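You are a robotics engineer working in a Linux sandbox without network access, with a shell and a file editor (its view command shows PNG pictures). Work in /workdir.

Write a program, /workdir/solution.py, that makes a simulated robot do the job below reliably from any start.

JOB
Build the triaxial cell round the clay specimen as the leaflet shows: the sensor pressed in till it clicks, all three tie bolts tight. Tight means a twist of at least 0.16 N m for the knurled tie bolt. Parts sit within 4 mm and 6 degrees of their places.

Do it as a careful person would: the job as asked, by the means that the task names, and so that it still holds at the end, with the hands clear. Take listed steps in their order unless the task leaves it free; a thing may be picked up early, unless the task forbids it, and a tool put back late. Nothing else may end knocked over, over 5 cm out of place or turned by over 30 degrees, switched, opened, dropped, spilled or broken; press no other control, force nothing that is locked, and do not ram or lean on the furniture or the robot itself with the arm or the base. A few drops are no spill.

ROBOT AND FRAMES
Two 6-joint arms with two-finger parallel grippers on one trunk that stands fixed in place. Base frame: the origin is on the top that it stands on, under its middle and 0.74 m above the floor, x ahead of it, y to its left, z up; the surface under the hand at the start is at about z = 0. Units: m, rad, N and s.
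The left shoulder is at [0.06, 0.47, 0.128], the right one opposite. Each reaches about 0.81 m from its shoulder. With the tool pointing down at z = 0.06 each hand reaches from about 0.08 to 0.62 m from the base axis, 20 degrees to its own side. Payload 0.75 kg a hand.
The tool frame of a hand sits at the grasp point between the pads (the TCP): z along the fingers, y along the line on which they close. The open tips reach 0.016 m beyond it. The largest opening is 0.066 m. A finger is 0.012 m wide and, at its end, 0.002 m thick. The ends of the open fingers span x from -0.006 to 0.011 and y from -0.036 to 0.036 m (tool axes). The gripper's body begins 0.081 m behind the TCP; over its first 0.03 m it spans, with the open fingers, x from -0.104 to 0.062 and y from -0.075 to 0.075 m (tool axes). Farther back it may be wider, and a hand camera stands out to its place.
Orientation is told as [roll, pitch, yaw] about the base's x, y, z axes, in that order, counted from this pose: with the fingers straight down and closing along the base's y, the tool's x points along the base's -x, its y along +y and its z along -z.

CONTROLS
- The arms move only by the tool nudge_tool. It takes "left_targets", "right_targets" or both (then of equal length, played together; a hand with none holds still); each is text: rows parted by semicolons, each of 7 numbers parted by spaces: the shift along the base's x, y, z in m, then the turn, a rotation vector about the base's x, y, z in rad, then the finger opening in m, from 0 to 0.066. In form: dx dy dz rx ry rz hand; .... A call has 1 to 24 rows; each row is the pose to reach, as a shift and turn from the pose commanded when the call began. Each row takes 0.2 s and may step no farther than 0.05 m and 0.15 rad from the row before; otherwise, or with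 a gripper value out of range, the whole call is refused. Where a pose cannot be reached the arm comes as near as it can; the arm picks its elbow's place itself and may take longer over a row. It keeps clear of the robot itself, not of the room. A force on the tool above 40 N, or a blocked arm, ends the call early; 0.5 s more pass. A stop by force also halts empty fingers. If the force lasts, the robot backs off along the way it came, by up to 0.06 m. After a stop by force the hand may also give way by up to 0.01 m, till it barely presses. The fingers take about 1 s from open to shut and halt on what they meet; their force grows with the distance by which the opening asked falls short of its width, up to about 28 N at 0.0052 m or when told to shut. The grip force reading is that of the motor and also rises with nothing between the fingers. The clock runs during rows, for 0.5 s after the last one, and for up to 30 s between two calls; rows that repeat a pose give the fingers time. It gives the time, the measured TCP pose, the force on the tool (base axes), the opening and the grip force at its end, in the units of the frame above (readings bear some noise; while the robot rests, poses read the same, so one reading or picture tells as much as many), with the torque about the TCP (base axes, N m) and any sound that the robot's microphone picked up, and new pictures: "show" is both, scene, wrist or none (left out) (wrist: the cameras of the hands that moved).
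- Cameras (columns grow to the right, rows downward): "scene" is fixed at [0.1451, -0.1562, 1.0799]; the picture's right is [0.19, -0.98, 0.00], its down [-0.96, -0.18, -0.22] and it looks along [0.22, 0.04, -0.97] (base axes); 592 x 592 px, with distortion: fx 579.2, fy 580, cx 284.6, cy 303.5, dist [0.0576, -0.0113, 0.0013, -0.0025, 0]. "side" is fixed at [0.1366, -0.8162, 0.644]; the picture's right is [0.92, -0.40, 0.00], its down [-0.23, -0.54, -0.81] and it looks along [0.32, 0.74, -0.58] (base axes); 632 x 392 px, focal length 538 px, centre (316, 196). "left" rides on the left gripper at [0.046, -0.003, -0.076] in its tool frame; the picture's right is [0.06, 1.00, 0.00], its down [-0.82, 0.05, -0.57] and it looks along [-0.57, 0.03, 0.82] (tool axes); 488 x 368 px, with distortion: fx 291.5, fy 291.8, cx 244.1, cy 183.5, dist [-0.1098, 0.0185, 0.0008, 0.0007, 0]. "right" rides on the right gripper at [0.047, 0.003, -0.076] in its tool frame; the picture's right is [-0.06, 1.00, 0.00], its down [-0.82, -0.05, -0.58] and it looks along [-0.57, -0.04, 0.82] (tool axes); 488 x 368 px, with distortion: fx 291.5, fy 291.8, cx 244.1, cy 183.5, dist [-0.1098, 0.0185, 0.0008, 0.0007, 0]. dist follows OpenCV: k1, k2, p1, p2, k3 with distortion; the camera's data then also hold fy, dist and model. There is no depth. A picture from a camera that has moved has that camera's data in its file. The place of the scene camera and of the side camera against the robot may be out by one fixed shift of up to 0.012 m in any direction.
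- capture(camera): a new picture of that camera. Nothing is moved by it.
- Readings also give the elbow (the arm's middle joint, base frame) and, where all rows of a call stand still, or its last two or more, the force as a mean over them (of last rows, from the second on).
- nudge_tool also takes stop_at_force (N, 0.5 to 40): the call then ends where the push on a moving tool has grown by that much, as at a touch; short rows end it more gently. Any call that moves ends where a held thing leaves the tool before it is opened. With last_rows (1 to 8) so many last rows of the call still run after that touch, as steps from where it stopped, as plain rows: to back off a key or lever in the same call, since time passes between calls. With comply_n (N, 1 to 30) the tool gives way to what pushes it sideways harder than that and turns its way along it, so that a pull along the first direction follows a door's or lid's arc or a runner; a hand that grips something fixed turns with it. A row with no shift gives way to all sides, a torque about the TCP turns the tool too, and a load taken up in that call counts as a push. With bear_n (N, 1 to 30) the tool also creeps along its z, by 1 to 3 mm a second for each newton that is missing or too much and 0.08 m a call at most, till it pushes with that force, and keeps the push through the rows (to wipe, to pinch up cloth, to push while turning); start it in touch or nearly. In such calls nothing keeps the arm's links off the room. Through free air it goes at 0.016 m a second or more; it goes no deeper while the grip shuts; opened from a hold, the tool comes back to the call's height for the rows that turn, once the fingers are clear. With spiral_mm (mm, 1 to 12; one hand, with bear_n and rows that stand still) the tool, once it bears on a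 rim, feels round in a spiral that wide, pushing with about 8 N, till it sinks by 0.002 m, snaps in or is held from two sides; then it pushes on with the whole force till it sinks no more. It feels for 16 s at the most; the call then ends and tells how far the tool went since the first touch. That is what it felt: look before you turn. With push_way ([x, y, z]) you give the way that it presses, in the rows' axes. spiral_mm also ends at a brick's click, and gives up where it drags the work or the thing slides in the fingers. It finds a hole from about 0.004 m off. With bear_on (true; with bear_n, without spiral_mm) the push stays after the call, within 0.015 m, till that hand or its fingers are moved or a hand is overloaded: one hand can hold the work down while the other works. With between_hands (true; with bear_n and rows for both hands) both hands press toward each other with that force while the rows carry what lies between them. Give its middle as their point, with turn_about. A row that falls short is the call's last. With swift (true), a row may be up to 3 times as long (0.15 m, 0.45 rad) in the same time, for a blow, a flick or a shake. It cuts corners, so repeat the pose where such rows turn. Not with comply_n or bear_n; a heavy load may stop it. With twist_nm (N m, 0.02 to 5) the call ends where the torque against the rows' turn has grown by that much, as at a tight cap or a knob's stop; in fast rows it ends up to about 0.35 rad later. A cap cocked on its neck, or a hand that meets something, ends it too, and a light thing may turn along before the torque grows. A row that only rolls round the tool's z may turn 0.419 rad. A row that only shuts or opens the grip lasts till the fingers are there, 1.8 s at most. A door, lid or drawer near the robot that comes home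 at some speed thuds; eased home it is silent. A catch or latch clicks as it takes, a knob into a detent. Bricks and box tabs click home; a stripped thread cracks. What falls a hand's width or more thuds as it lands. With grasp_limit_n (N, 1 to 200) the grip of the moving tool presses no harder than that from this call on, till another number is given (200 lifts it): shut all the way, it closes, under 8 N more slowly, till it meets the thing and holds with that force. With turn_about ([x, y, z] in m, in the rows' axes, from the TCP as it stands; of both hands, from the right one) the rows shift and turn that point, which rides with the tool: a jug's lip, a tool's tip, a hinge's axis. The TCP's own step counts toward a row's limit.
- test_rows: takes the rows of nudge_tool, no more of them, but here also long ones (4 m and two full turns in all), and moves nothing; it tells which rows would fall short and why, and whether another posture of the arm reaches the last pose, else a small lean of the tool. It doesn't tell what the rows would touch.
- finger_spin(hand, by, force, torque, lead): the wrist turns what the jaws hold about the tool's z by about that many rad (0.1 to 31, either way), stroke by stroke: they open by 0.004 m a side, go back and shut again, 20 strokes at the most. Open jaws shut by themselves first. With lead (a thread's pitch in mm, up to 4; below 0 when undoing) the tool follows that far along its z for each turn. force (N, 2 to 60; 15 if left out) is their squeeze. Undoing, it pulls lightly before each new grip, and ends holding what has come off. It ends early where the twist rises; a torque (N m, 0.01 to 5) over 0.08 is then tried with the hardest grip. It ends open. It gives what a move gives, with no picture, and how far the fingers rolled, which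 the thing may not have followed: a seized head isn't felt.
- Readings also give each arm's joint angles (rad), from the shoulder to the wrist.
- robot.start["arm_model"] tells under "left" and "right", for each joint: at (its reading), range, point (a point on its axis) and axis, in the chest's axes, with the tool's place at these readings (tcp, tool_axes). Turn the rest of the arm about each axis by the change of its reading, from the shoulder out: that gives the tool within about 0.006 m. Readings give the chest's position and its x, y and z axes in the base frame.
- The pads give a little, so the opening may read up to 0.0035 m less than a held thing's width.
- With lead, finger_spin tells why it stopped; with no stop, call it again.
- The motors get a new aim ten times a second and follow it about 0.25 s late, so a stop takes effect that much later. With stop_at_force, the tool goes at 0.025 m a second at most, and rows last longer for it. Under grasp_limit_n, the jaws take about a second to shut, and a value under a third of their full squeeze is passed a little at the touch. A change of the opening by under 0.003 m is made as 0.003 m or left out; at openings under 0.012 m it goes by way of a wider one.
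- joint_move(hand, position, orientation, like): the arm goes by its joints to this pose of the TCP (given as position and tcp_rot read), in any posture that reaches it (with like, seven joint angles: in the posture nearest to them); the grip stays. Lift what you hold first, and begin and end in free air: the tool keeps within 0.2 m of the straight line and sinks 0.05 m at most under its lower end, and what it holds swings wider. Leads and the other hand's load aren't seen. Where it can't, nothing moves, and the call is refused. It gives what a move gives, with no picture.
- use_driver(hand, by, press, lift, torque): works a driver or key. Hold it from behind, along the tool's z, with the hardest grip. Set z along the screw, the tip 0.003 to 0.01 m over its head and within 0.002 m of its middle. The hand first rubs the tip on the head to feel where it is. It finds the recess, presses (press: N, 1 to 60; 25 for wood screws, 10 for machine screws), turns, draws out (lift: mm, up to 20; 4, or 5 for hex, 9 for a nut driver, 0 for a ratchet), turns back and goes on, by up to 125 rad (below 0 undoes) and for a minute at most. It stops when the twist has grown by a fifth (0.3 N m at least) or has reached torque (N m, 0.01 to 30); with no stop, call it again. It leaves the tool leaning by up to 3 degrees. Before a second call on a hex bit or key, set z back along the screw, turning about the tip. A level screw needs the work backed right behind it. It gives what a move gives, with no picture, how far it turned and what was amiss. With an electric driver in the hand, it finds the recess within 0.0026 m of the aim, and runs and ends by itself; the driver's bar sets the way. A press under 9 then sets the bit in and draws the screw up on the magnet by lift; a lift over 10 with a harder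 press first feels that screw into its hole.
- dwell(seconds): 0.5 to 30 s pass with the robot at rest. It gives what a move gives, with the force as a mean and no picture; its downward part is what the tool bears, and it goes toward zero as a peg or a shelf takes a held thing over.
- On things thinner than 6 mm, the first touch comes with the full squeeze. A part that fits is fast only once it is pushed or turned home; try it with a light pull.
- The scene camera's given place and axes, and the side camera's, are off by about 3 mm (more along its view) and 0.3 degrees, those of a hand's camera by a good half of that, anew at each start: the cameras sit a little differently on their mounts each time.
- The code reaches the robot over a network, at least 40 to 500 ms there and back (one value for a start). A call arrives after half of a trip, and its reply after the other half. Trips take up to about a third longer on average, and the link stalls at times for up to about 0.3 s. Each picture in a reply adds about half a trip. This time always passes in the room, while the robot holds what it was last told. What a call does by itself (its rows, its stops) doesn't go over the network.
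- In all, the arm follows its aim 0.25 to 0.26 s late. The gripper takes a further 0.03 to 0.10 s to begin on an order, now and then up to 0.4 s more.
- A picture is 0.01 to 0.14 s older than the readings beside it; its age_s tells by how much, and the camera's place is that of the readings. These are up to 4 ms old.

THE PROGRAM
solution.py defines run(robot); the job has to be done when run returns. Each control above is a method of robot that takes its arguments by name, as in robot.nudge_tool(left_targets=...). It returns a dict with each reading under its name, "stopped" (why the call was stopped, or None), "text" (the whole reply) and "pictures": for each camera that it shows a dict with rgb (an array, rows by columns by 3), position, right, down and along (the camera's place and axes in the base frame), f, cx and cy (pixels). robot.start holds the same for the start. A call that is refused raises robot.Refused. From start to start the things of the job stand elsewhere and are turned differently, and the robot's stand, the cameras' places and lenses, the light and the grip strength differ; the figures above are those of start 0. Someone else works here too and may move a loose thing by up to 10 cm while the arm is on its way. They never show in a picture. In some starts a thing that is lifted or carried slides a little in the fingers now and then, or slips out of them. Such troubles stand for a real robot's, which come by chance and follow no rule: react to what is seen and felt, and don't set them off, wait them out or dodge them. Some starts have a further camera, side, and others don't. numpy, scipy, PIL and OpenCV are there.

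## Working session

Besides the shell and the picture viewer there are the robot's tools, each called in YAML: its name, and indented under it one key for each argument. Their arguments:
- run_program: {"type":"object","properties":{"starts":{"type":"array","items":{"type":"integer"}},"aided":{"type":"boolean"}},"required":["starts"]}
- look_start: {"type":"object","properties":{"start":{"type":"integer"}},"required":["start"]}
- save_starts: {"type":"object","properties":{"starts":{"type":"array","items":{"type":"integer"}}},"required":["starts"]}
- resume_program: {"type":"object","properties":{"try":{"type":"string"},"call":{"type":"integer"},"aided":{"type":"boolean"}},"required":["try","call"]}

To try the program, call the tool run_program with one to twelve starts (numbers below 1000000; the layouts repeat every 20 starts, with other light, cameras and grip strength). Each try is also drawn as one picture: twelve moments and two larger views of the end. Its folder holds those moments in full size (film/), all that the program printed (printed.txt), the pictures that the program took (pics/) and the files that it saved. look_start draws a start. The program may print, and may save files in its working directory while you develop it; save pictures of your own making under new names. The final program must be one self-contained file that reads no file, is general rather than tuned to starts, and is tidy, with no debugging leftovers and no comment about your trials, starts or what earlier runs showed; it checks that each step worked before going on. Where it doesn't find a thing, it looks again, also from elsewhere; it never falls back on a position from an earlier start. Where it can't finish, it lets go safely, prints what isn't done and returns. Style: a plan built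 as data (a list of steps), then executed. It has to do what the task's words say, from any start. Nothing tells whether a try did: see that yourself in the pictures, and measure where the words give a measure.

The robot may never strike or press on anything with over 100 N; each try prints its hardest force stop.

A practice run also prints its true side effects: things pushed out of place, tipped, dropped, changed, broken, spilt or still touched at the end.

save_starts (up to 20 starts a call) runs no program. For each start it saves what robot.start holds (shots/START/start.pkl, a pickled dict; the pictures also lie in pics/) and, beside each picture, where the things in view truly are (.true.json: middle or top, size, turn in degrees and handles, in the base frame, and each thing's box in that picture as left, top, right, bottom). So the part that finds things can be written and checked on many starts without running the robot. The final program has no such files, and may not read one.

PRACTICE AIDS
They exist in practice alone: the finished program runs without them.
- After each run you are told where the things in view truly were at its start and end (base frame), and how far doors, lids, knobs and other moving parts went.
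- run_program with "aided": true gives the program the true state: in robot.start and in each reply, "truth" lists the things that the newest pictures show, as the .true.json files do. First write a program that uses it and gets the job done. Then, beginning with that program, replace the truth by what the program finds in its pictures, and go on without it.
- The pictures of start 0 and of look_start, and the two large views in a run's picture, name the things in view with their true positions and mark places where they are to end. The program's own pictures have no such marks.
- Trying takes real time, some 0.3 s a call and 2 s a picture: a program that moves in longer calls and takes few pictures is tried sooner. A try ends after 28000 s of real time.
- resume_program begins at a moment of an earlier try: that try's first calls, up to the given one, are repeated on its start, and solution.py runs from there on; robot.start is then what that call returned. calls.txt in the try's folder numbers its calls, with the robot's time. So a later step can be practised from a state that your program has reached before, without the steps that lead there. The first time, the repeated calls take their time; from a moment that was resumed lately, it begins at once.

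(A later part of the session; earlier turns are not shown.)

```bash
cd /workdir; ./dl 022_start102 "STEP 10" | cut -c1-7000
```

```text
STEP 10 tighten bolt 1 call 448 cpu 76| 449 S: be hd sr rm b1 b2 b3 | 450 l 9@877 [ 0.6 -0.1 4.3] |
TAKE bolt 1 right cost 3.8 o41 [49.1 45. ]| 451 r 8@880 [ 0.7 0.7 -3.1] | 452 R: hd b1 b2 b3 | 453 r 5@884 [ 0.2 -1.3 -1.3] | 454 R: hd b1 b2 b3 | 455 r 1@886 [ 1.7 -0.1 -0.4] | 456 r 1@888 [-0.4 -0.4 0.3] | 457 r 3@890 [-0.7 0.3 -1.1] | 458 R: hd b1 | 459 grip r 0 -> 26.5 24.3 | circle -1.95 0.15| 462 r 55@914 [ 0.2 -0.3 -0.9] tz 0.03 | 463 grip r 41 -> 41.4 0.1 | circle 1.96 | 466 r 56@930 [-0.5 0.3 0.2] | 467 R: hd b1 | 468 L: be hd sr te b1 b2 b3 | offset bolt 1 [ 0.1 -0.3 6.4] lean 0.1 | 469 grip r 0 -> 26.599999999999998 25.6 | circle -1.95 0.15| 472 r 55@951 [-0.2 0.1 0.7] tz -0.10 | 473 grip r 41 -> 40.7 0.1 | circle 1.95 | 476 r 55@967 [-1.7 0.5 0.3] | 477 R: hd b1 | 478 L: be hd sr te b1 b2 b3 | offset bolt 1 [ 0.2 -0.4 6.1] lean 0.1 | 479 r 1@970 [-1. -0.4 0.4] | 480 grip r 0 -> 26.8 25.0 | circle -1.95 0.15| 483 r 55@994 [-1.2 0.7 0.3] tz 0.19 | 484 grip r 41 -> 40.9 0.1 | circle 1.95 | 487 r 55@1010 [0.5 0.1 0.6] | 488 R: hd b1 | 489 L: be hd sr te b1 b2 b3 | offset bolt 1 [ 0.3 -0.4 5.8] lean 0.1 | 490 grip r 0 -> 27.0 24.3 | circle -1.95 0.15| 493 r 55@1033 [-0.1 0.7 1. ] tz 0.18 | 494 grip r 41 -> 40.9 0.0 | circle 1.95 | 497 r 55@1049 [-0.9 0.6 0.9] | 498 R: hd b1 | 499 L: be hd sr te b1 b2 b3 | offset bolt 1 [ 0.3 -0.4 5.6] lean 0.1 | 500 grip r 0 -> 26.5 23.7 | circle -1.95 0.15| 503 r 55@1071 [-0.7 0.8 1.4] tz -0.08 | 504 grip r 41 -> 41.4 0.0 | circle 1.95 | 507 r 55@1087 [ 0.5 0.7 -1.4] | 508 R: hd b1 | 509 L: be hd sr te b1 b2 b3 | offset bolt 1 [ 0.3 -0.4 5.3] lean 0.1 | 510 grip r 0 -> 26.599999999999998 24.4 | circle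 -1.95 0.15| 513 r 55@1112 [-0.1 1. -1.1] tz 0.21 | 514 grip r 41 -> 40.7 0.1 | circle 1.95 | 517 r 55@1128 [-0.3 0.8 -0. ] | 518 R: hd b1 | 519 L: be hd sr te b1 b2 b3 | offset bolt 1 [ 0.4 -0.5 5. ] lean 0.1 | 520 grip r 0 -> 27.0 23.7 | circle -0.80 0.15| 522 r 23@1139 [0. 0.7 1.1] tz 0.01 | 523 grip r 41 -> 41.0 0.0 | circle 0.81 | 525 r 23@1148 [-0.2 -0.1 1. ] | 526 R: hd b1 | 527 L: be hd sr te b1 b2 b3 | offset bolt 1 [ 0.4 -0.5 4.9] lean 0.1 | 528 grip r 0 -> 26.599999999999998 24.2 | circle -0.80 0.15| 530 r 23@1158 [-1. 0.1 1.2] tz -0.02 | 531 grip r 41 -> 40.5 0.0 | circle 0.80 | 533 r 23@1166 [ 0. -0.8 1.2] | 534 R: hd b1 | 535 L: be hd sr te b1 b2 b3 | offset bolt 1 [ 0.4 -0.5 4.8] lean 0.2 | 536 grip r 0 -> 27.0 23.9 | circle -0.75 0.15| 538 r 22@1177 [-0.6 -0.1 1.5] tz -0.01 | 539 grip r 41 -> 40.9 0.0 | circle 0.75 | 541 r 22@1186 [-0. -0. 0.1] | 542 R: hd b1 | 543 L: be hd sr te b1 b2 b3 | offset bolt 1 [ 0.4 -0.5 4.7] lean 0.2 | 544 grip r 0 -> 26.5 24.0 | circle -0.75 0.15| 546 r 22@1200 [-0.5 0.3 0.6] tz -0.01 | 547 grip r 41 -> 41.4 0.0 | circle 0.75 | 549 r 22@1209 [-1.1 0.2 -0.5] | 550 R: hd b1 | 551 L: be hd sr te b1 b2 b3 | offset bolt 1 [ 0.4 -0.5 4.6] lean 0.2 | 552 grip r 0 -> 27.0 26.1 | circle -0.75 0.15| 554 r 22@1224 [-0.3 0.1 -0.1] tz -0.01 | 555 grip r 41 -> 41.0 0.0 | circle 0.75 | 557 r 22@1233 [0.6 0.8 0.9] | 558 R: hd b1 | 559 L: be hd sr te b1 b2 b3 | offset bolt 1 [ 0.4 -0.5 4.5] lean 0.2 | 560 grip r 0 -> 26.5 25.4 | circle -0.75 0.15| 562 r 22@1242 [0. 0.8 1.4] tz -0.08 | 563 grip r 41 -> 41.4 0.0 | circle 0.75 | 565 r 22@1251 [-1. -0.5 1.4] | 566 R: hd b1 | 567 L: be hd sr te b1 b2 b3 | offset bolt 1 [ 0.4 -0.5 4.4] lean 0.2 | 568 r 1@1254 [0.8 0.1 1.9] | 569 r 1@1256 [-0.1 -0.6 0.1] | 570 grip r 0 -> 26.8 25.9 | circle -0.75 0.15|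 572 r 22@1269 [-0.8 0.1 -0.5] tz 0.02 | 573 grip r 41 -> 40.9 0.1 | circle 0.75 | 575 r 22@1278 [ 0.6 -0.6 0. ] | 576 R: hd b1 | 577 L: be hd sr te b1 b2 b3 | offset bolt 1 [ 0.4 -0.6 4.3] lean 0.2 | 578 grip r 0 -> 26.5 25.2 | circle -0.70 0.15| 580 r 21@1292 [-0.6 -0.1 0.2] tz 0.09 | 581 grip r 41 -> 41.4 0.0 | circle 0.70 | 583 r 21@1300 [-0.2 0.3 -0.6] | 584 R: hd b1 | 585 L: be hd sr te b1 b2 b3 | offset bolt 1 [ 0.5 -0.5 4.2] lean 0.2 | 586 grip r 0 -> 26.8 24.9 | circle -0.70 0.15| 588 r 21@1311 [-0.4 0.3 0.2] tz 0.07 | 589 grip r 41 -> 40.7 0.1 | circle 0.70 | 591 r 21@1319 [ 1. -0.3 -1.3] | 592 R: hd b1 | 593 L: be hd sr te b1 b2 b3 | offset bolt 1 [ 0.5 -0.5 4.1] lean 0.2 | 594 r 1@1322 [ 0.7 -0.6 0.5] | 595 grip r 0 -> 26.8 24.1 | circle -0.70 0.15| 597 r 21@1331 [-0.8 0.1 0.5] tz 0.09 | 598 grip r 41 -> 40.9 0.0 | circle 0.71 | 600 r 21@1339 [-0.9 0.9 1.1] | 601 R: hd b1 | 602 L: be hd sr te b1 b2 b3 | offset bolt 1 [ 0.5 -0.6 4. ] lean 0.2 | 603 grip r 0 -> 26.5 24.9 | circle -0.70 0.15| 605 r 21@1353 [-0.4 0.3 1.7] tz -0.06 | 606 grip r 41 -> 41.4 0.0 | circle 0.70 | 608 r 21@1361 [ 0.6 0.9 -0.9] | 609 R: hd b1 | 610 L: be hd sr te b1 b2 b3 | offset bolt 1 [ 0.5 -0.6 3.9] lean 0.2 | 611 r 1@1364 [-0.6 -0.5 1.8] | 612 grip r 0 -> 26.8 24.4 | circle -0.70 0.15| 614 r 21@1373 [-0.6 -0.1 2.1] tz -0.07 | 615 grip r 41 -> 40.9 0.0 | circle 0.70 | 617 r 21@1382 [ 0.1 0.3 -1.4] | 618 R: hd b1 | 619 L: be hd sr te b1 b2 b3 | offset bolt 1 [ 0.5 -0.6 3.9] lean 0.2 | 620 grip r 0 -> 26.8 25.9 | circle -0.70 0.15| 622 r 21@1392 [-0.5 0.4 -1.4] tz -0.10 | 623 grip r 41 -> 40.9 0.1 | circle 0.71 | 625 r 21@1402 [ 0.1 0.6 -0.1] | 626 R: hd b1 | 627 L: be hd sr te b1 b2 b3 | offset bolt 1 [ 0.5 -0.6 3.8] lean 0.2 | 628 grip r 0 -> 26.5 25.3 | circle -0.70 0.15| 630 r 21@1416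 [-0. 0.9 -0.7] tz -0.01 | 631 grip r 41 -> 41.4 0.1 | circle 0.70 | 633 r 21@1424 [ 0.8 0.6 -0.1] | 634 R: hd b1 | 635 L: be hd sr te b1 b2 b3 | offset bolt 1 [ 0.5 -0.6 3.7] lean 0.3 | 636 grip r 0 -> 26.8 25.6 | circle -0.70 0.15| 638 r 21@1434 [-0.2 0.7 0.3] tz -0.11 | 639 grip r 41 -> 40.9 0.0 | circle 0.70 | 641 r 21@1442 [ 0. -0.6 -0.9] | 642 R: hd b1 | 643 L: be hd sr te b1 b2 b3 | offset bolt 1 [ 0.5 -0.6 3.5] lean 0.3 | 644 grip r 0 -> 26.599999999999998 25.5 | circle -0.70 0.15| 646 r 21@1455 [-1. -0.4 0. ] tz 0.01 | 647 grip r 41 -> 40.5 0.1 | circle 0.71 | 649 r 21@1463 [-0.2 -0. -0.3] | 650 R: hd b1 | 651 L: be hd sr te b1 b2 b3 | offset bolt 1 [ 0.5 -0.6 3.4] lean 0.3 | 652 grip r 0 -> 26.8 24.5 | circle -0.65 0.15| 653 r 19@1473 [-0.8 0. -0.2] tz 0.03 | 654 grip r 41 -> 40.7 0.1 | circle 0.65 | 655 r 19@1480 [-1.4 -0.6 0.8] | 656 R: hd b1 | 657 L: be hd sr te b1 b2 b3 | offset bolt 1 [ 0.5 -0.6 3.3] lean 0.3 | 658 r 1@1483 [0.6 0.5 2.7] | 659 r 1@1485 [ 0.1 0.3 -2. ] | 660 grip r 0 -> 26.8 23.9 | circle -0.65 0.15| 661 r 19@1493 [-0.5 0.5 -1.7] tz -0.05 | 662 grip r 41 -> 40.9 0.1 | circle 0.66 | 663 r 20@1500 [ 0. 0.3 -0.8] | 664 R: hd b1 | 665 L: be hd sr te b1 b2 b3 | offset bolt 1 [ 0.5 -0.6 3.2] lean 0.3 | 666 grip r 0 -> 26.8 25.4 | circle -0.65 0.15| 667 r 19@1512 [-0.4 0.1 -1. ] tz -0.03 | 668 grip r 41 -> 40.9 0.0 | circle 0.65 | 669 r 19@1519 [-0.4 -0.2 -1.4] | 670 R: hd b1 | 671 L: be hd sr te b1 b2 b3 | offset bolt 1 [ 0.6 -0.6 3.2] lean 0.3 | 672 grip r 0 -> 26.5 25.7 | circle -0.65 0.15| 673 r 19@1530 [-0.7 -0.4 -1.2] tz -0.13 | 674 grip r 41 -> 41.4 0.0 | circle 0.65 | 675 r 20@1537 [-0.5 0.1 -1.5] | 676 R: hd b1 | 677 L: be hd sr te b1 b2 b3 | offset bolt 1 [ 0.6 -0.6 3.1] lean 0.3 | 678 grip r 0 -> 26.599999999999998 23.3 | circle -0.65 0.15|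 679 r 19@1551 [-0.
TAKE bolt 1 right cost 4.5 o41 [18.6 29.9]| 896 r 9@2151 [1.2 0.7 1.7] | 897 R: hd b1 b2 | 898 r 6@2154 [-0.1 0.2 -4. ] | 899 R: hd b1 b2 | 900 r 1@2157 [0.5 0.7 1.6] | 901 r 3@2159 [-0.3 -0.5 -2.9] | 902 R: hd b1 b2 | 903 r 1@2161 [-0.1 0.4 0.4] | 904 grip r 0 -> 27.0 25.9 | circle -1.20 0.15| 906 r 25@2171 [-1.5 0.1 -0.4] tz -0.07 | 907 grip r 41 -> 40.7 0.1 | circle 1.20 | 909 r 25@2180 [-0.2 -1.4 -0.3] | 910 R: hd b1 b2 | 911 L: be hd sr te b1 b2 b3 | offset bolt 1 [0.1 0.2 1.1] lean 0.1 | 912 grip r 0 -> 27.0 26.4 | circle -1.20 0.15| 914 r 26@2191 [-1.1 0.3 -1.2] tz -0.02 | 915 grip r 41 -> 40.7 0.0 | circle 1.20 | 917 r 25@2200 [-0.7 -0.7 -1.3] | 918 R: hd b1 b2 | 919 L: be hd sr te b1 b2 b3 | offset bolt 1 [0.1 0.2 1.2] lean 0.1 | 920 r 1@2203 [ 0.5 -0.1 1.3] | 921 grip r 0 -> 27.0 26.0 | circle -1.20 0.15| 923 r 26@2213 [-0.8 0.1 1. ] tz -0.12 | 924 grip r 41 -> 40.7 0.1 | circle 1.20 | 926 r 26@2222 [-0.6 0.5 -2. ] | 927 R: hd b1 b2 | 928 L: be hd sr te b1 b2 b3 | offset bolt 1 [0.1 0.2 1.2] lean 0.1 | 929 grip r 0 -> 27.2 24.2 | circle -1.20 0.15| 931 r 26@2236 [-1.2 -0. -1.7] tz -0.18 | 932 grip r 41 -> 40.7 0.1 | circle 1.19 | 934 r 25@2245 [-1.1 -0.3 -0.9] | 935 R: hd b1 b2 | 936 L: be hd sr te b1 b2 BAD bolt 3| offset bolt 1 [0.1 0.2 1.3] lean 0.1 | 937 grip r 0 -> 27.2 24.3 | circle -1.20 0.15| 939 r 26@2257 [-1.2 0.1 -0.4] tz 0.05 | 940 grip r 41 -> 40.7 0.0 | circle 1.20 | 942 r 25@2266 [ 0.2 0.6 -0.2] | 943 R: hd b1 b2 | 944 L: be hd sr te b1 b2 b3 | offset bolt 1 [0.1 0.2 1.1] lean 0.0 | 945 grip r 0 -> 27.2 23.8 | circle -1.20 0.15| 947 r 26@2277 [-0.8 0.3 -0.1] tz -0.18 | 948 grip r 41 -> 40.7 0.0 | circle 1.20 | 950 r 25@2286 [ 0.3 0.3 -0.7] | 951 R: hd b1 b2 | 952 L: be hd sr te b1 b2 b3 | offset bolt 1 [0.1 0.1 1.1] lean 0.0 |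 953 grip r 0 -> 27.2 24.5 | circle -1.20 0.15| 955 r 26@2298 [-1.2 0.1 -0.9] tz 0.14 | 956 grip r 41 -> 40.7 0.1 | circle 1.20 | 958 r 26@2308 [-0.1 -0.5 0.7] | 959 R: hd b1 b2 | 960 L: be hd sr te b1 b2 b3 | offset bolt 1 [0.1 0.1 1.1] lean 0.0 | 961 grip r 0 -> 27.2 24.3 | circle -1.20 0.15| 963 r 26@2319 [-1.3 0.3 0.6] tz -0.12 | 964 grip r 41 -> 40.7 0.0 | circle 1.20 | 966 r 25@2328 [-0.2 -0. -0.7] | 967 R: hd b1 b2 | 968 L: be hd sr te b1 b2 b3 | offset bolt 1 [0.1 0.1 1. ] lean 0.0 | 969 grip r 0 -> 27.2 24.3 | circle -1.20 0.15| 971 r 25@2340 [-0.3 -0. -0.5] tz 0.06 | 972 grip r 41 -> 40.7 0.2 | circle 1.20 | 974 r 25@2349 [0.2 0.6 0.4] | 975 R: hd b1 b2 | 976 L: be hd sr te b1 b2 b3 | offset bolt 1 [0.2 0.1 1. ] lean 0.0 | 977 grip r 0 -> 27.0 26.0 | circle -1.20 0.15| 979 r 25@2360 [-1.5 0.3 0.2] tz -0.17 | 980 grip r 41 -> 40.7 0.1 | circle 1.20 | 982 r 25@2369 [ 0.3 0.5 -1.9] | 983 R: hd b1 b2 | 984 L: be hd sr te b1 b2 b3 | offset bolt 1 [0.2 0.1 1.1] lean 0.0 | 985 grip r 0 -> 27.0 26.2 | circle -1.20 0.15| 987 r 26@2380 [-1.8 0.1 -1.2] tz 0.17 | 988 grip r 41 -> 40.7 0.0 | circle 1.20 | 990 r 26@2389 [-0.8 -0.9 0.9] | 991 R: hd b1 b2 | 992 L: be hd sr te b1 b2 b3 | offset bolt 1 [0.2 0.1 1.1] lean 0.0 | 993 grip r 0 -> 27.2 23.7 | circle -1.20 0.15| 995 r 26@2402 [-2.1 0.4 0.7] tz 0.11 | 996 grip r 41 -> 40.7 0.1 | circle 1.19 | 998 r 25@2411 [-0.3 0.5 1.2] | 999 R: hd b1 b2 | 1000 L: be hd sr te b1 b2 b3 | offset bolt 1 [0.2 0.1 1. ] lean 0.0 | 1001 grip r 0 -> 27.2 23.6 | circle -1.20 0.15| 1003 r 26@2423 [-1.6 0.3 0.9] tz -0.05 | 1004 grip r 41 -> 40.7 0.1 | circle 1.19 | 1006 r 25@2432 [-0.7 -0. -0.7] | 1007 R: hd b1 b2 | 1008 L: be hd sr te b1 b2 b3 | offset bolt 1 [0.2 0.1 1. ] lean 0.0 | 1009 grip r 0 -> 27.2 24.5 | circle -1.20 0.15| 1011 r 26@2443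 [-1.7 0.1 -1. ] tz 0.16 | 1012 grip r 41 -> 40.7 0.1 | circle 1.20 | 1014 r 25@2452 [-0.1 -0.4 0.4] | 1015 R: hd b1 b2 | 1016 L: be hd sr te b1 b2 b3 | offset bolt 1 [0.2 0.1 1.1] lean 0.1 | 1017 grip r 0 -> 27.2 23.6 | circle -1.20 0.15| 1019 r 26@2463 [-1.9 0.3 0. ] tz 0.16 | 1020 grip r 41 -> 40.7 0.0 | circle 1.19 | 1022 r 25@2472 [ 0.6 -0.5 -0.8] | 1023 R: hd b1 b2 | 1024 L: be hd sr te b1 b2 b3 | offset bolt 1 [0.2 0.1 1.1] lean 0.1 | 1025 grip r 0 -> 27.0 26.0 | circle -1.20 0.15| 1027 r 25@2484 [-1.6 0.3 -0.4] tz 0.20 | 1028 grip r 41 -> 40.7 0.1 | circle 1.20 | 1030 r 25@2493 [ 0. 0.3 -0.9] | 1031 R: hd b1 b2 | 1032 L: be hd sr te b1 b2 b3 | offset bolt 1 [0.2 0.1 1.1] lean 0.0 | 1033 grip r 0 -> 27.2 23.6 | circle -1.20 0.15| 1035 r 26@2504 [-1.2 0.2 -0.8] tz 0.14 | 1036 grip r 41 -> 40.7 0.0 | circle 1.20 | 1038 r 25@2513 [-0.7 0. 0.4] | 1039 R: hd b1 b2 | 1040 L: be hd sr te b1 b2 b3 | offset bolt 1 [0.2 0.1 1. ] lean 0.1 | 1041 grip r 0 -> 27.2 24.8 | circle -1.20 0.15| 1043 r 25@2525 [-1.7 0.2 0.8] tz 0.14 | 1044 grip r 41 -> 40.7 0.0 | circle 1.20 | 1046 r 25@2534 [ 0.1 0.4 -1.2] | 1047 R: hd b1 b2 | 1048 L: be hd sr te b1 b2 b3 | offset bolt 1 [0.2 0.1 1. ] lean 0.1 | 1049 grip r 0 -> 27.2 24.8 | circle -1.20 0.15| 1051 r 26@2544 [-1.9 0.5 -0.5] tz 0.10 | 1052 grip r 41 -> 40.7 0.0 | circle 1.20 | 1054 r 26@2554 [-0.1 -0.1 -0.1] | 1055 R: hd b1 b2 | 1056 L: be hd sr te b1 b2 b3 | offset bolt 1 [0.2 0.1 1. ] lean 0.1 | 1057 grip r 0 -> 27.0 25.5 | circle -1.20 0.15| 1059 r 25@2566 [-0.6 0.4 -0.3] tz 0.14 | 1060 grip r 41 -> 40.7 0.1 | circle 1.20 | 1062 r 25@2575 [ 0. -0.4 0.4] | 1063 R: hd b1 b2 | 1064 L: be hd sr te b1 b2 b3 | offset bolt 1 [0.2 0.1 1. ] lean 0.1 | 1065 grip r 0 -> 27.2 24.9 | circle -1.20 0.15| 1067 r 26@2588 [-1.7 0.4 0.6] tz 0.20 | 1068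 grip r 41 -> 40.7 0.0 | circle 1.20 | 1070 r 25@2597 [-0.6 0.6 2. ] | 1071 R: hd b1 b2 | 1072 L: be hd sr te b1 b2 b3 | offset bolt 1 [0.2 0.1 1. ] lean 0.1 | 1073 grip r 0 -> 27.0 25.6 | circle -1.20 0.15| 1075 r 25@2610 [-1.4 0.3 1.4] tz 0.18 | 1076 grip r 41 -> 40.7 0.1 | circle 1.19 | 1078 r 25@2619 [-1.3 -0.3 -0.6] | 1079 R: hd b1 b2 | 1080 L: be hd sr te b1 b2 b3 | offset bolt 1 [0.2 0.1 1.1] lean 0.1 | 1081 grip r 0 -> 27.0 25.8 | circle -1.20 0.15| 1083 r 26@2631 [-1.2 0.1 -0.3] tz 0.16 | 1084 grip r 41 -> 40.7 0.0 | circle 1.20 | 1086 r 25@2640 [0.8 0.6 1.1] | 1087 R: hd b1 b2 | 1088 L: be hd sr te b1 b2 b3 | offset bolt 1 [0.2 0.1 1. ] lean 0.1 | 1089 r 1@2643 [-0.3 -0.2 1.5] | 1090 grip r 0 -> 27.2 24.3 | circle -1.20 0.15| 1092 r 26@2653 [-0.4 0.6 0.7] tz -0.01 | 1093 grip r 41 -> 40.7 0.1 | circle 1.20 | 1095 r 25@2662 [ 0.4 0.9 -0.1] | 1096 R: hd b1 b2 | 1097 L: be hd sr te b1 b2 b3 | offset bolt 1 [0.2 0.1 0.9] lean 0.1 | 1098 grip r 0 -> 27.0 25.8 | circle -1.20 0.15| 1100 r 25@2672 [-2.5 0.7 -0.6] tz 0.17 | 1101 grip r 41 -> 40.7 0.0 | circle 1.20 | 1103 r 25@2681 [-0.3 -0.4 -0.6] | 1104 R: hd b1 b2 | 1105 L: be hd sr te b1 b2 b3 | offset bolt 1 [0.2 0.1 1. ] lean 0.1 | 1106 grip r 0 -> 27.2 23.5 | circle -1.20 0.15| 1108 r 26@2692 [-0.8 0.7 -0. ] tz 0.17 | 1109 grip r 41 -> 40.7 0.0 | circle 1.19 | 1111 r 25@2701 [-0.3 0.5 0.6] | 1112 R: hd b1 b2 | 1113 L: be hd sr te b1 b2 b3 | offset bolt 1 [0.2 0.1 1. ] lean 0.1 | 1114 grip r 0 -> 27.0 26.3 | circle -1.20 0.15| 1116 r 25@2714 [-1. 0.5 0.8] tz -0.03 | 1117 grip r 41 -> 40.7 0.1 | circle 1.20 | 1119 r 25@2723 [ 0.3 1
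TAKE bolt 1 right cost 4.4 o41 [48.6 37.5]| 1401 r 8@3454 [-0.2 0.8 -0.7] | 1402 R: hd b1 b2 b3 | 1403 r 5@3457 [ 0.1 -0.9 -2.7] | 1404 R: hd b1 b3 | 1405 r 1@3460 [-0.3 -0.4 3.7] | 1406 r 1@3461 [ 0.9 0.2 -1.4] | 1407 r 2@3463 [-1.2 0.2 -1.7] | 1408 R: hd b1 | 1409 grip r 0 -> 27.2 23.9 | circle -1.85 0.15| 1412 r 45@3483 [ 1.1 -1.1 -1.2] tz 0.38 | 1413 grip r 41 -> 41.6 0.1 | circle 1.85 | 1416 r 45@3497 [ 0.2 -0.3 0.6] | 1417 R: hd b1 | 1418 L: be hd sr te b1 b2 b3 | offset bolt 1 [-0. -0. 1.4] lean 0.1 | 1419 grip r 0 -> 27.2 23.9 | circle -1.85 0.15| 1422 r 45@3518 [-0.4 -0.2 -0.7] tz 0.42 | 1423 grip r 41 -> 41.6 0.0 | circle 1.84 | 1426 r 45@3532 [0.9 0.6 1.6] | 1427 R: hd b1 | 1428 L: be hd sr te b1 b2 b3 | offset bolt 1 [ 0.1 -0. 1.4] lean 0.1 | 1429 r 1@3534 [-0.9 0.2 1.1] | 1430 grip r 0 -> 27.0 25.3 | circle -1.85 0.15| 1433 r 45@3554 [ 0. -0. -1.1] tz 0.34 | 1434 grip r 41 -> 41.4 0.1 | circle 1.85 | 1437 r 45@3568 [-0.5 -0.5 -0.1] | 1438 R: hd b1 | 1439 L: be hd sr te b1 b2 b3 | offset bolt 1 [0.2 0. 1.6] lean 0.1 | 1440 grip r 0 -> 27.0 24.0 | circle -1.85 0.15| 1443 r 45@3585 [ 0.4 -0. -0. ] tz 0.29 | 1444 grip r 41 -> 41.6 0.2 | circle 1.85 | 1447 r 45@3599 [-0.5 -0. 1.8] | 1448 R: hd b1 | 1449 L: be hd sr te b1 b2 b3 | offset bolt 1 [ 0.2 -0. 1.4] lean 0.1 | 1450 grip r 0 -> 27.2 24.3 | circle -1.85 0.15| 1453 r 45@3620 [-0.9 0.2 1.1] tz 0.32 | 1454 grip r 41 -> 41.4 0.1 | circle 1.85 | 1457 r 45@3634 [-0.2 0. 0.6] | 1458 R: hd b1 | 1459 L: be hd sr te b1 b2 b3 | offset bolt 1 [ 0.3 -0. 1.4] lean 0.1 | 1460 grip r 0 -> 27.2 23.8 | circle -1.85 0.15| 1463 r 45@3650 [-1. 0.2 -0.8] tz 0.20 | 1464 grip r 41 -> 41.4 0.1 | circle 1.85 | 1467 r 45@3664 [ 0.2 1. -1.2] | 1468 R: hd b1 | 1469 L: be hd sr te b1 b2 b3 | offset bolt 1 [0.3 0. 1.6] lean 0.1 | 1470 grip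 r 0 -> 27.0 26.5 | circle -1.85 0.15| 1473 r 45@3685 [ 0.2 0.1 -0.9] tz 0.05 | 1474 grip r 41 -> 41.4 0.0 | circle 1.84 | 1477 r 45@3699 [0. 0.2 1.9] | 1478 R: hd b1 | 1479 L: be hd sr te b1 b2 b3 | offset bolt 1 [0.3 0. 1.6] lean 0.1 | 1480 grip r 0 -> 27.0 25.7 | circle -1.85 0.15| 1483 r 45@3715 [-1.1 0.2 -1.1] tz 0.22 | 1484 grip r 41 -> 41.4 0.0 | circle 1.85 | 1487 r 45@3729 [-0. -0.4 -2.1] | 1488 R: hd b1 | 1489 L: be hd sr te b1 b2 b3 | offset bolt 1 [0.3 0. 1.6] lean 0.1 | 1490 grip r 0 -> 27.0 25.4 | circle -1.85 0.15| 1492 r 45@3738 [ 3.5 -7.1 -1.8] tz 0.02 STOP 12 : TW| 1493 grip r 41 -> 40.7 0.0 | circle 0.37 | 1494 r 12@3744 [ 2. -0.9 -1.6] | 1495 R: hd b1 | 1496 L: be hd sr te b1 b2 b3 | offset bolt 1 [0.3 0. 1.7] lean 0.1 | 1497 r 1@3747 [ 0.1 -0.8 0.8] | 1498 grip r 0 -> 27.0 24.5 | circle -0.55 0.22| 1499 r 16@3754 [0.1 1.1 1.1] tz 0.15 | 1500 grip r 41 -> 41.0 0.1 | circle 0.55 | 1501 r 16@3761 [ 2. 0.1 -0.5] | 1502 R: hd b1 | 1503 L: be hd sr te b1 b2 b3 | offset bolt 1 [0.4 0. 1.6] lean 0.1 | 1504 r 1@3764 [ 0.2 -0.1 1.6] | 1505 grip r 0 -> 27.0 25.3 | circle -1.85 0.15| 1508 r 45@3782 [ 0.7 -0.2 1.2] tz 0.25 | 1509 grip r 41 -> 41.4 0.0 | circle 1.85 | 1512 r 45@3796 [ 1.8 1.1 -0. ] | 1513 R: hd b1 | 1514 L: be hd sr te b1 b2 b3 | offset bolt 1 [0.4 0.1 1.5] lean 0.1 | 1515 r 1@3798 [ 0.2 -0.3 -0.2] | 1516 grip r 0 -> 27.0 24.2 | circle -1.85 0.15| 1519 r 45@3816 [-1.1 0.3 0.2] tz 0.04 | 1520 grip r 41 -> 41.4 0.1 | circle 1.84 | 1523 r 45@3830 [-0.9 -0.6 1.5] | 1524 R: hd b1 | 1525 L: be hd sr te b1 b2 b3 | offset bolt 1 [0.4 0.1 1.4] lean 0.1 | 1526 grip r 0 -> 27.0 23.2 | circle -1.85 0.15| 1529 r 45@3848 [ 0.3 -0.1 1.1] tz 0.15 | 1530 grip r 41 -> 41.6 0.1 | circle 1.84 | 1533 r 45@3862 [ 0.5 -0.2 1.6] | 1534 R: hd b1 | 1535 L: be hd sr te b1 b2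 b3 | offset bolt 1 [0.4 0.1 1.5] lean 0.1 | 1536 grip r 0 -> 27.0 24.2 | circle -1.85 0.15| 1539 r 45@3882 [-0.1 0.2 0.5] tz 0.06 | 1540 grip r 41 -> 41.6 0.1 | circle 1.85 | 1543 r 45@3896 [-0.1 -1.1 1.5] | 1544 R: hd b1 | 1545 L: be hd sr te b1 b2 b3 | offset bolt 1 [0.4 0.1 1.6] lean 0.1 | 1546 r 1@3899 [ 0.9 -0.1 -1.2] | 1547 grip r 0 -> 27.0 25.5 | circle -1.85 0.15| 1550 r 45@3918 [-0.2 0.3 -0.9] tz 0.32 | 1551 grip r 41 -> 41.4 0.1 | circle 1.84 | 1554 r 45@3932 [-0.1 1.1 3.8] | 1555 R: hd b1 | 1556 L: be hd sr te b1 b2 b3 | offset bolt 1 [0.4 0.1 1.5] lean 0.1 | 1557 r 1@3935 [-0.8 -0.2 0.5] | 1558 grip r 0 -> 27.2 24.0 | circle -1.85 0.15| 1561 r 45@3951 [-0.5 0.1 -0.4] tz 0.09 | 1562 grip r 41 -> 41.6 0.0 | circle 1.85 | 1565 r 45@3965 [ 0.1 0.1 -1.7] | 1566 R: hd b1 | 1567 L: be hd sr te b1 b2 b3 | offset bolt 1 [0.4 0.1 1.7] lean 0.1 | 1568 grip r 0 -> 27.0 25.0 | circle -1.85 0.15| 1571 r 45@3984 [-1.1 0.5 -2. ] tz 0.15 | 1572 grip r 41 -> 41.6 0.1 | circle 1.85 | 1575 r 45@3998 [ 0.6 -0.3 0.2] | 1576 R: hd b1 | 1577 L: be hd sr te b1 b2 b3 | offset bolt 1 [0.4 0.1 1.7] lean 0.1 | 1578 grip r 0 -> 27.2 24.3 | circle -1.85 0.15| 1581 r 45@4020 [-0.7 0.4 -0.7] tz 0.01 | 1582 grip r 41 -> 41.4 0.0 | circle 1.84 | 1585 r 45@4034 [-0.2 0.3 -0.7] | 1586 R: hd b1 | 1587 L: be hd sr te b1 b2 b3 | offset bolt 1 [0.4 0.1 1.7] lean 0.1 | 1588 grip r 0 -> 27.2 24.2 | circle -1.85 0.15| 1591 r 45@4054 [ 0.5 0.1 -0.2] tz 0.24 | 1592 grip r 41 -> 41.6 0.1 | circle 1.84 | 1595 r 45@4067 [ 0.3 -0.1 -0.9] | 1596 R: hd b1 | 1597 L: be hd sr te b1 b2 b3 | offset bolt 1 [0.4 0.1 1.7] lean 0.1 | 1598 grip r 0 -> 27.0 25.7 | circle -1.85 0.15| 1601 r 45@4088 [-0.2 0.3 -1.1] tz 0.17 | 1602 grip r 41 -> 41.4 0.0 | circle 1.85 | 1605 r 45@4102 [-0.6 -0.6 0.4] | 1606 R: hd b1 | 1607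 L: be hd sr te b1 b2 b3 | offset bolt 1 [0.4 0.1 1.7] lean 0.1 | 1608 grip r 0 -> 27.0 25.0 | circle -1.85 0.15| 1611 r 45@4117 [-0.1 0.1 -0.4] tz 0.01 | 1612 grip r 41 -> 41.4 0.1 | circle 1.85 | 1615 r 45@4131 [ 0.7 0.1 -0.3] | 1616 R: hd b1 | 1617 L: be hd sr te b1 b2 b3 | offset bolt 1 [0.4 0.1 1.7] lean 0.1 | 1618 grip r 0 -> 27.0 25.6 | circle -1.85 0.15| 1621 r 45@4152 [-0.8 0.4 -0.3] tz 0.05 | 1622 grip r 41 -> 41.4 0.1 | circle 1.84 | 1625 r 45@4166 [-0.4 0. -0. ] | 1626 R: hd b1 | 1627 L: be hd sr te b1 b2 b3 | offset bolt 1 [0.5 0.2 1.6] lean 0.1 | 1628 grip r 0 -> 27.0 24.0 | circle -1.85 0.15| 1630 r 45@4175 [ 3.6 -7.1 0.4] tz 0.20 STOP 12 : TW| 1631 grip r 41 -> 40.7 0.1 | circle 0.37 | 1632 r 12@4182 [-0.6 -0.2 0.9] | 1633 R: hd b1 | 1634 L: be hd sr te b1 b2 b3 | offset bolt 1 [0.5 0.2 1.7] lean 0.1 | 1635 grip r 0 -> 27.0 24.0 | circle -0.55 0.22| 1636 r 16@4189 [-0.2 -0.2 1. ] tz 0.13 | 1637 grip r 41 -> 41.0 0.1 | circle 0.55 | 1638 r 16@4196 [-0.1 -0.1 -0. ] | 1639 R: hd b1 | 1640 L: be hd sr te b1 b2 b3 | offset bolt 1 [0.5 0.2 1.7] lean 0.1 | 1641 grip r 0 -> 27.2 24.4 | circle -1.85 0.15| 1644 r 45@4216 [-1.4 0.4 -0.2] tz 0.06 | 1645 grip r 41 -> 41.4 0.2 | circle 1.84 | 1648 r 45@4230 [-0.6 -0.4 0.2] | 1649 R: hd b1 | 1650 L: be hd sr te b1 b2 b3 | offset bolt 1 [0.5 0.2 1.6] lean 0.1 | 1651 grip r 0 -> 27.2 23.7 | circle -1.85 0.15| 1654 r 45@4247 [-0.6 0.1 0.4] tz 0.29 | 1655 grip r 41 -> 41.6 0.1 | circle 1.84 | 1658 r 45@4261 [-0.2 0.2 -0.8] | 1659 R: hd b1 | 1660 L: be hd sr te b1 b2 b3 | offset bolt 1 [0.5 0.2 1.7] lean 0.1 | 1661 grip r 
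< truncated lines 6-8 >
...b3 | offset bolt 1 [0.7 0.3 2.3] lean 0.1 | 3282 grip r 0 -> 27.2 24.3 | circle -1.85 0.15| 3285 r 45@9198 [-0.2 -0.1 -1.4] tz -0.06 | 3286 grip r 41 -> 41.6 0.1 | circle 1.85 | 3289 r 45@9212 [ 0.7 -0.2 -1.2] | 3290 R: hd b1 | 3291 L: be hd sr te b1 b2 b3 | offset bolt 1 [0.7 0.3 2.4] lean 0.1 | 3292 grip r 0 -> 27.2 24.5 | circle -1.85 0.15| 3294 r 45@9222 [ 3.3 -8. -1.4] tz 0.09 STOP 12 : TW| 3295 grip r 41 -> 40.7 0.1 | circle 0.37 | 3296 r 12@9228 [-0. -0.2 -0. ] | 3297 R: hd b1 | 3298 L: be hd sr te b1 b2 b3 | offset bolt 1 [0.7 0.3 2.4] lean 0.1 | 3299 grip r 0 -> 27.2 24.3 | circle -0.55 0.22| 3300 r 16@9236 [-0.7 -0.6 0.1] tz 0.24 | 3301 grip r 41 -> 41.0 0.0 | circle 0.54 | 3302 r 16@9243 [ 0.4 0.4 -0. ] | 3303 R: hd b1 | 3304 L: be hd sr te b1 b2 b3 | offset bolt 1 [0.7 0.3 2.4] lean 0.1 | 3305 grip r 0 -> 27.2 23.7 | circle -1.85 0.15| 3308 r 45@9261 [-0.4 -0.2 -0.7] tz 0.11 | 3309 grip r 41 -> 41.4 0.0 | circle 1.85 | 3312 r 45@9275 [ 0.6 0.1 -0.3] | 3313 R: hd b1 | 3314 L: be hd sr te b1 b2 b3 | offset bolt 1 [0.7 0.3 2.4] lean 0.1 | 3315 grip r 0 -> 27.2 24.9 | circle -1.85 0.15| 3318 r 45@9292 [-0.9 -0.1 -1.1] tz 0.06 | 3319 grip r 41 -> 41.4 0.0 | circle 1.85 | 3322 r 45@9306 [-0.3 -0.3 0.7] | 3323 R: hd b1 | 3324 L: be hd sr te b1 b2 b3 | offset bolt 1 [0.7 0.3 2.4] lean 0.1 | 3325 grip r 0 -> 27.0 24.1 | circle -1.85 0.15| 3328 r 45@9327 [-0.4 -0.1 0.4] tz 0.19 | 3329 grip r 41 -> 41.6 0.1 | circle 1.85 | 3332 r 45@9341 [-0. 0.1 -0.4] | 3333 R: hd b1 | 3334 L: be hd sr te b1 b2 b3 | offset bolt 1 [0.7 0.3 2.4] lean 0.1 | 3335 grip r 0 -> 27.2 24.1 | circle -1.85 0.15| 3338 r 45@9360 [-0.7 0.1 -1. ] tz 0.10 | 3339 grip r 41 -> 41.6 0.1 | circle 1.85 | 3342 r 45@9374 [-0.2 -0.3 0.3] | 3343 R: hd b1 | 3344 L: be hd sr te b1 b2 b3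 | offset bolt 1 [0.7 0.4 2.5] lean 0.1 | 3345 grip r 0 -> 27.0 24.5 | circle -1.85 0.15| 3348 r 45@9392 [-1.1 0.2 -0.1
TAKE bolt 1 right cost 4.5 o41 [47.8 37.4]| 3671 r 1@10398 [ 0.1 -0.2 -1. ] | 3672 R: hd b1 b2 b3 | 3673 r 5@10402 [-0.1 -0.4 -2.4] | 3674 R: hd b1 b3 | 3675 r 1@10404 [0.4 0.3 2.3] | 3676 r 3@10406 [ 0.3 -0.6 -2.4] | 3677 R: hd b1 | 3678 r 1@10408 [ 1.9 0. -2.3] | 3679 r 1@10410 [-1.4 -0.7 6. ] | 3680 r 1@10412 [-0.1 -0.6 -3.1] | 3681 grip r 0 -> 27.2 23.7 | circle -1.85 0.15| 3684 r 45@10428 [ 1.1 -1. -2.3] tz 0.38 | 3685 grip r 41 -> 41.6 0.0 | circle 1.85 | 3688 r 45@10442 [ 0.4 0. -1.1] | 3689 R: hd b1 | 3690 L: be hd sr te b1 b2 b3 | offset bolt 1 [ 0.1 -0. 2.5] lean 0.2 | 3691 r 1@10445 [ 0.9 0. -0.2] | 3692 grip r 0 -> 27.0 25.9 | circle -1.85 0.15| 3695 r 45@10460 [-0. -1. -0.2] tz 0.09 | 3696 grip r 41 -> 41.4 0.1 | circle 1.84 | 3699 r 45@10474 [ 0.2 -0.3 0.2] | 3700 R: hd b1 | 3701 L: be hd sr te b1 b2 b3 | offset bolt 1 [ 0.2 -0. 2.5] lean 0.1 | 3702 grip r 0 -> 27.0 25.1 | circle -1.85 0.15| 3705 r 45@10494 [-0.3 -0.1 -0.5] tz 0.33 | 3706 grip r 41 -> 41.4 0.0 | circle 1.84 | 3709 r 45@10507 [-0. 0.3 -0.3] | 3710 R: hd b1 | 3711 L: be hd sr te b1 b2 b3 | offset bolt 1 [ 0.3 -0. 2.5] lean 0.1 | 3712 grip r 0 -> 27.2 23.7 | circle -1.85 0.15| 3714 r 45@10516 [ 2.9 -8.4 -0.3] tz 0.24 STOP 12 : TW| 3715 grip r 41 -> 40.7 0.1 | circle 0.37 | 3716 r 12@10523 [ 0.7 0. -2.4] | 3717 R: hd b1 | 3718 L: be hd sr te b1 b2 b3 | offset bolt 1 [ 0.3 -0. 2.6] lean 0.1 | 3719 r 1@10526 [-0.9 -1.4 2.8] | 3720 r 1@10527 [ 1.6 0.3 -1.2] | 3721 r 1@10529 [0.6 0.1 1.2] | 3722 grip r 0 -> 27.0 26.0 | circle -0.55 0.22| 3723 r 16@10540 [-0.1 -0.2 0.4] tz 0.28 | 3724 grip r 41 -> 41.0 0.0 | circle 0.55 | 3725 r 16@10546 [-0.7 0.4 -0.6] | 3726 R: hd b1 | 3727 L: be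 hd sr te b1 b2 b3 | offset bolt 1 [0.4 0. 2.6] lean 0.1 | 3728 grip r 0 -> 27.2 24.1 | circle -1.85 0.15| 3731 r 45@10565 [ 1.2 -0.7 -0.2] tz 0.28 | 3732 grip r 41 -> 41.6 0.1 | circle 1.85 | 3735 r 45@10579 [ 0.8 0.8 -1. ] | 3736 R: hd b1 | 3737 L: be hd sr te b1 b2 b3 | offset bolt 1 [0.4 0.1 2.6] lean 0.1 | 3738 grip r 0 -> 27.2 24.4 | circle -1.85 0.15| 3741 r 45@10599 [ 0.3 -0.2 -0.5] tz 0.28 | 3742 grip r 41 -> 41.6 0.0 | circle 1.85 | 3745 r 45@10613 [ 0. -0.7 0.7] | 3746 R: hd b1 | 3747 L: be hd sr te b1 b2 b3 | offset bolt 1 [0.4 0.1 2.5] lean 0.1 | 3748 grip r 0 -> 27.0 24.2 | circle -1.85 0.15| 3751 r 45@10633 [ 0. -0.5 1.1] tz -0.12 | 3752 grip r 41 -> 41.6 0.0 | circle 1.85 | 3755 r 45@10648 [-0.5 0.4 1.8] | 3756 R: hd b1 | 3757 L: be hd sr te b1 b2 b3 | offset bolt 1 [0.5 0.1 2.5] lean 0.1 | 3758 grip r 0 -> 27.2 23.8 | circle -1.85 0.15| 3761 r 45@10665 [ 0.5 -0.6 0.9] tz -0.14 | 3762 grip r 41 -> 41.6 0.1 | circle 1.85 | 3765 r 45@10678 [0.5 0. 0.6] | 3766 R: hd b1 | 3767 L: be hd sr te b1 b2 b3 | offset bolt 1 [0.5 0.1 2.5] lean 0.1 | 3768 grip r 0 -> 27.0 26.1 | circle -1.85 0.15| 3771 r 45@10695 [ 1.8 -1. 0. ] tz 0.39 | 3772 grip r 41 -> 41.4 0.0 | circle 1.85 | 3775 r 45@10709 [0.2 0.6 1.2] | 3776 R: hd b1 | 3777 L: be hd sr te b1 b2 b3 | offset bolt 1 [0.5 0.1 2.4] lean 0.1 | 3778 grip r 0 -> 27.2 23.6 | circle -1.85 0.15| 3780 r 45@10718 [ 3.5 -7.2 1.5] tz 0.20 STOP 12 : TW| 3781 grip r 41 -> 40.7 0.0 | circle 0.37 | 3782 r 12@10725 [ 0.4 -0.8 0.7] | 3783 R: hd b1 | 3784 L: be hd sr te b1 b2 b3 | offset bolt 1 [0.5 0.1 2.5] lean 0.1 | 3785 grip r 0 -> 27.0 25.7 | circle -0.55 0.22| 3786 r 16@10735 [-0.5 -0.6 1. ] tz 0.13 | 3787 grip r 41 -> 41.0 0.1 | circle 0.55 | 3788 r 16@10741 [-0.4 0.1 1.8] | 3789 R: hd b1 | 3790 L: be hd sr te b1 b2 b3 | offset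 bolt 1 [0.5 0.1 2.5] lean 0.1 | 3791 grip r 0 -> 27.0 26.0 | circle -1.85 0.15| 3794 r 45@10763 [ 0.7 -0.6 0.5] tz 0.21 | 3795 grip r 41 -> 41.4 0.0 | circle 1.85 | 3798 r 45@10777 [ 0. 0.5 -2.6] | 3799 R: hd b1 | 3800 L: be hd sr te b1 b2 b3 | offset bolt 1 [0.5 0.1 2.6] lean 0.1 | 3801 r 1@10780 [0.1 0.1 0.5] | 3802 grip r 0 -> 27.2 24.2 | circle -1.85 0.15| 3805 r 45@10800 [ 0.1 -0.4 -1.2] tz 0.06 | 3806 grip r 41 -> 41.6 0.1 | circle 1.85 | 3809 r 45@10814 [-0.1 0.4 -0.2] | 3810 R: hd b1 | 3811 L: be hd sr te b1 b2 b3 | offset bolt 1 [0.5 0.1 2.5] lean 0.1 | 3812 grip r 0 -> 27.0 25.3 | circle -1.85 0.15| 3815 r 45@10834 [ 0.6 -0.3 -0.6] tz 0.23 | 3816 grip r 41 -> 41.4 0.1 | circle 1.85 | 3819 r 45@10848 [-0.1 0.1 -0.1] | 3820 R: hd b1 | 3821 L: be hd sr te b1 b2 b3 | offset bolt 1 [0.5 0.1 2.6] lean 0.1 | 3822 grip r 0 -> 27.2 23.9 | circle -1.85 0.15| 3825 r 45@10869 [ 0.3 -0.6 -0.3] tz 0.14 | 3826 grip r 41 -> 41.6 0.1 | circle 1.85 | 3829 r 45@10883 [ 0.1 1.2 -0.6] | 3830 R: hd b1 | 3831 L: be hd sr te b1 b2 b3 | offset bolt 1 [0.5 0.1 2.6] lean 0.1 | 3832 grip r 0 -> 27.2 24.4 | circle -1.85 0.15| 3834 r 45@10892 [ 3.2 -7.9 -0.9] tz 0.16 STOP 12 : TW| 3835 grip r 41 -> 40.7 0.0 | circle 0.37 | 3836 r 12@10899 [-0.5 -1. 0.2] | 3837 R: hd b1 | 3838 L: be hd sr te b1 b2 b3 | offset bolt 1 [0.5 0.1 2.6] lean 0.1 | 3839 grip r 0 -> 27.0 24.1 | circle -0.55 0.22| 3840 r 16@10907 [-0.2 0.3 0.5] tz 0.01 | 3841 grip r 41 -> 41.0 0.0 | circle 0.55 | 3842 r 16@10913 [-0.3 -0. 0.3] | 3843 R: hd b1 | 3844 L: be hd sr te b1 b2 b3 | offset bolt 1 [0.5 0.1 2.6] lean 0.1 | 3845 grip r 0 -> 27.0 25.4 | circle -1.85 0.15| 3848 r 45@10932 [ 0.6 -0.6 -0.2] tz 0.19 | 3849 grip r 41 -> 41.4 0.1 | circle 1.85 | 3852 r 45@10946 [-1.3 0.2 3.2] | 3853 R: hd b1 | 3854 L: be hd sr te b1 b2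 b3 | offset bolt 1 [0.5 0.1 2.4] lean 0.1 | 3855 r 1@10950 [0.2 0.4 3. ] | 3856 r 1@10951 [ 1.1 0. -0.3] | 3857 grip r 0 -> 27.2 24.4 | circle -1.85 0.15| 3860 r 45@10966 [-0.2 -0.4 -0.8] tz 0.07 | 3861 grip r 41 -> 41.6 0.0 | circle 1.84 | 3864 r 45@10980 [ 0.8 0.2 -1.1] | 3865 R: hd b1 | 3866 L: be hd sr te b1 b2 b3 | offset bolt 1 [0.5 0.1 2.6] lean 0.1 | 3867 grip r 0 -> 27.0 25.6 | circle -1.85 0.15| 3870 r 45@10996 [ 0.9 -0.5 -1. ] tz 0.25 | 3871 grip r 41 -> 41.4 0.1 | circle 1.85 | 3874 r 45@11010 [ 0.2 0. -0.1] | 3875 R: hd b1 | 3876 L: be hd sr te b1 b2 b3 | offset bolt 1 [0.6 0.2 2.5] lean 0.1 | 3877 grip r 0 -> 27.2 24.9 | circle -1.85 0.15| 3880 r 45@11028 [ 0.3 -0.6 -0.4] tz 0.17 | 3881 grip r 41 -> 41.6 0.0 | circle 1.85 | 3884 r 45@11041 [ 0.6 -0.2 0.1] | 3885 R: hd b1 | 3886 L: be hd sr te b1 b2 b3 | offset bolt 1 [0.6 0.2 2.5] lean 0.1 | 3887 grip r 0 -> 27.0 26.4 | circle -1.85 0.15| 3890 r 45@11058 [ 0.1 -0.3 0.1] tz 0.04 | 3891 grip r 41 -> 41.4 0.1 | circle 1.85 | 3894 r 45@11072 [ 0.8 -1. -0.3] | 3895 R: hd b1 | 3896 L: be hd sr te b1 b2 b3 | offset bolt 1 [0.6 0.2 2.6] lean 0.1 | 3897 grip r 0 -> 27.0 25.5 | circle -1.85 0.15| 3900 r 45@11089 [ 0.4 -0.3 -0.8] tz 0.28 | 3901 grip r 41 -> 41.4 0.0 | circle 1.85 | 3904 r 45@11103 [-0. 0.3 1.6] | 3905 R: hd b1 | 3906 L: be hd sr te b1 b2 b3 | offset bolt 1 [0.6 0.2 2.5] lean 0.1 | 3907 grip r 0 -> 27.2 23.8 | circle -1.85 0.15| 3910 r 45@11119 [ 0.6 -0.8 1. ] tz 0.07 | 3911 grip r 41 -> 41.6 0.0 | circle 1.85 | 3914 r 45@11133 [ 0.2 0.6 -0.1] | 3915 R: hd b1 | 3916 L: be hd sr te b1 b2 b3 | offset bolt 1 [0.6 0.2 2.4] lean 0.1 | 3917 grip r 0 -> 27.2 24.2 | circle -1.85 0.15| 3920 r 45@11150 [ 0.4 -0.4 -0.7] tz 0.1
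```

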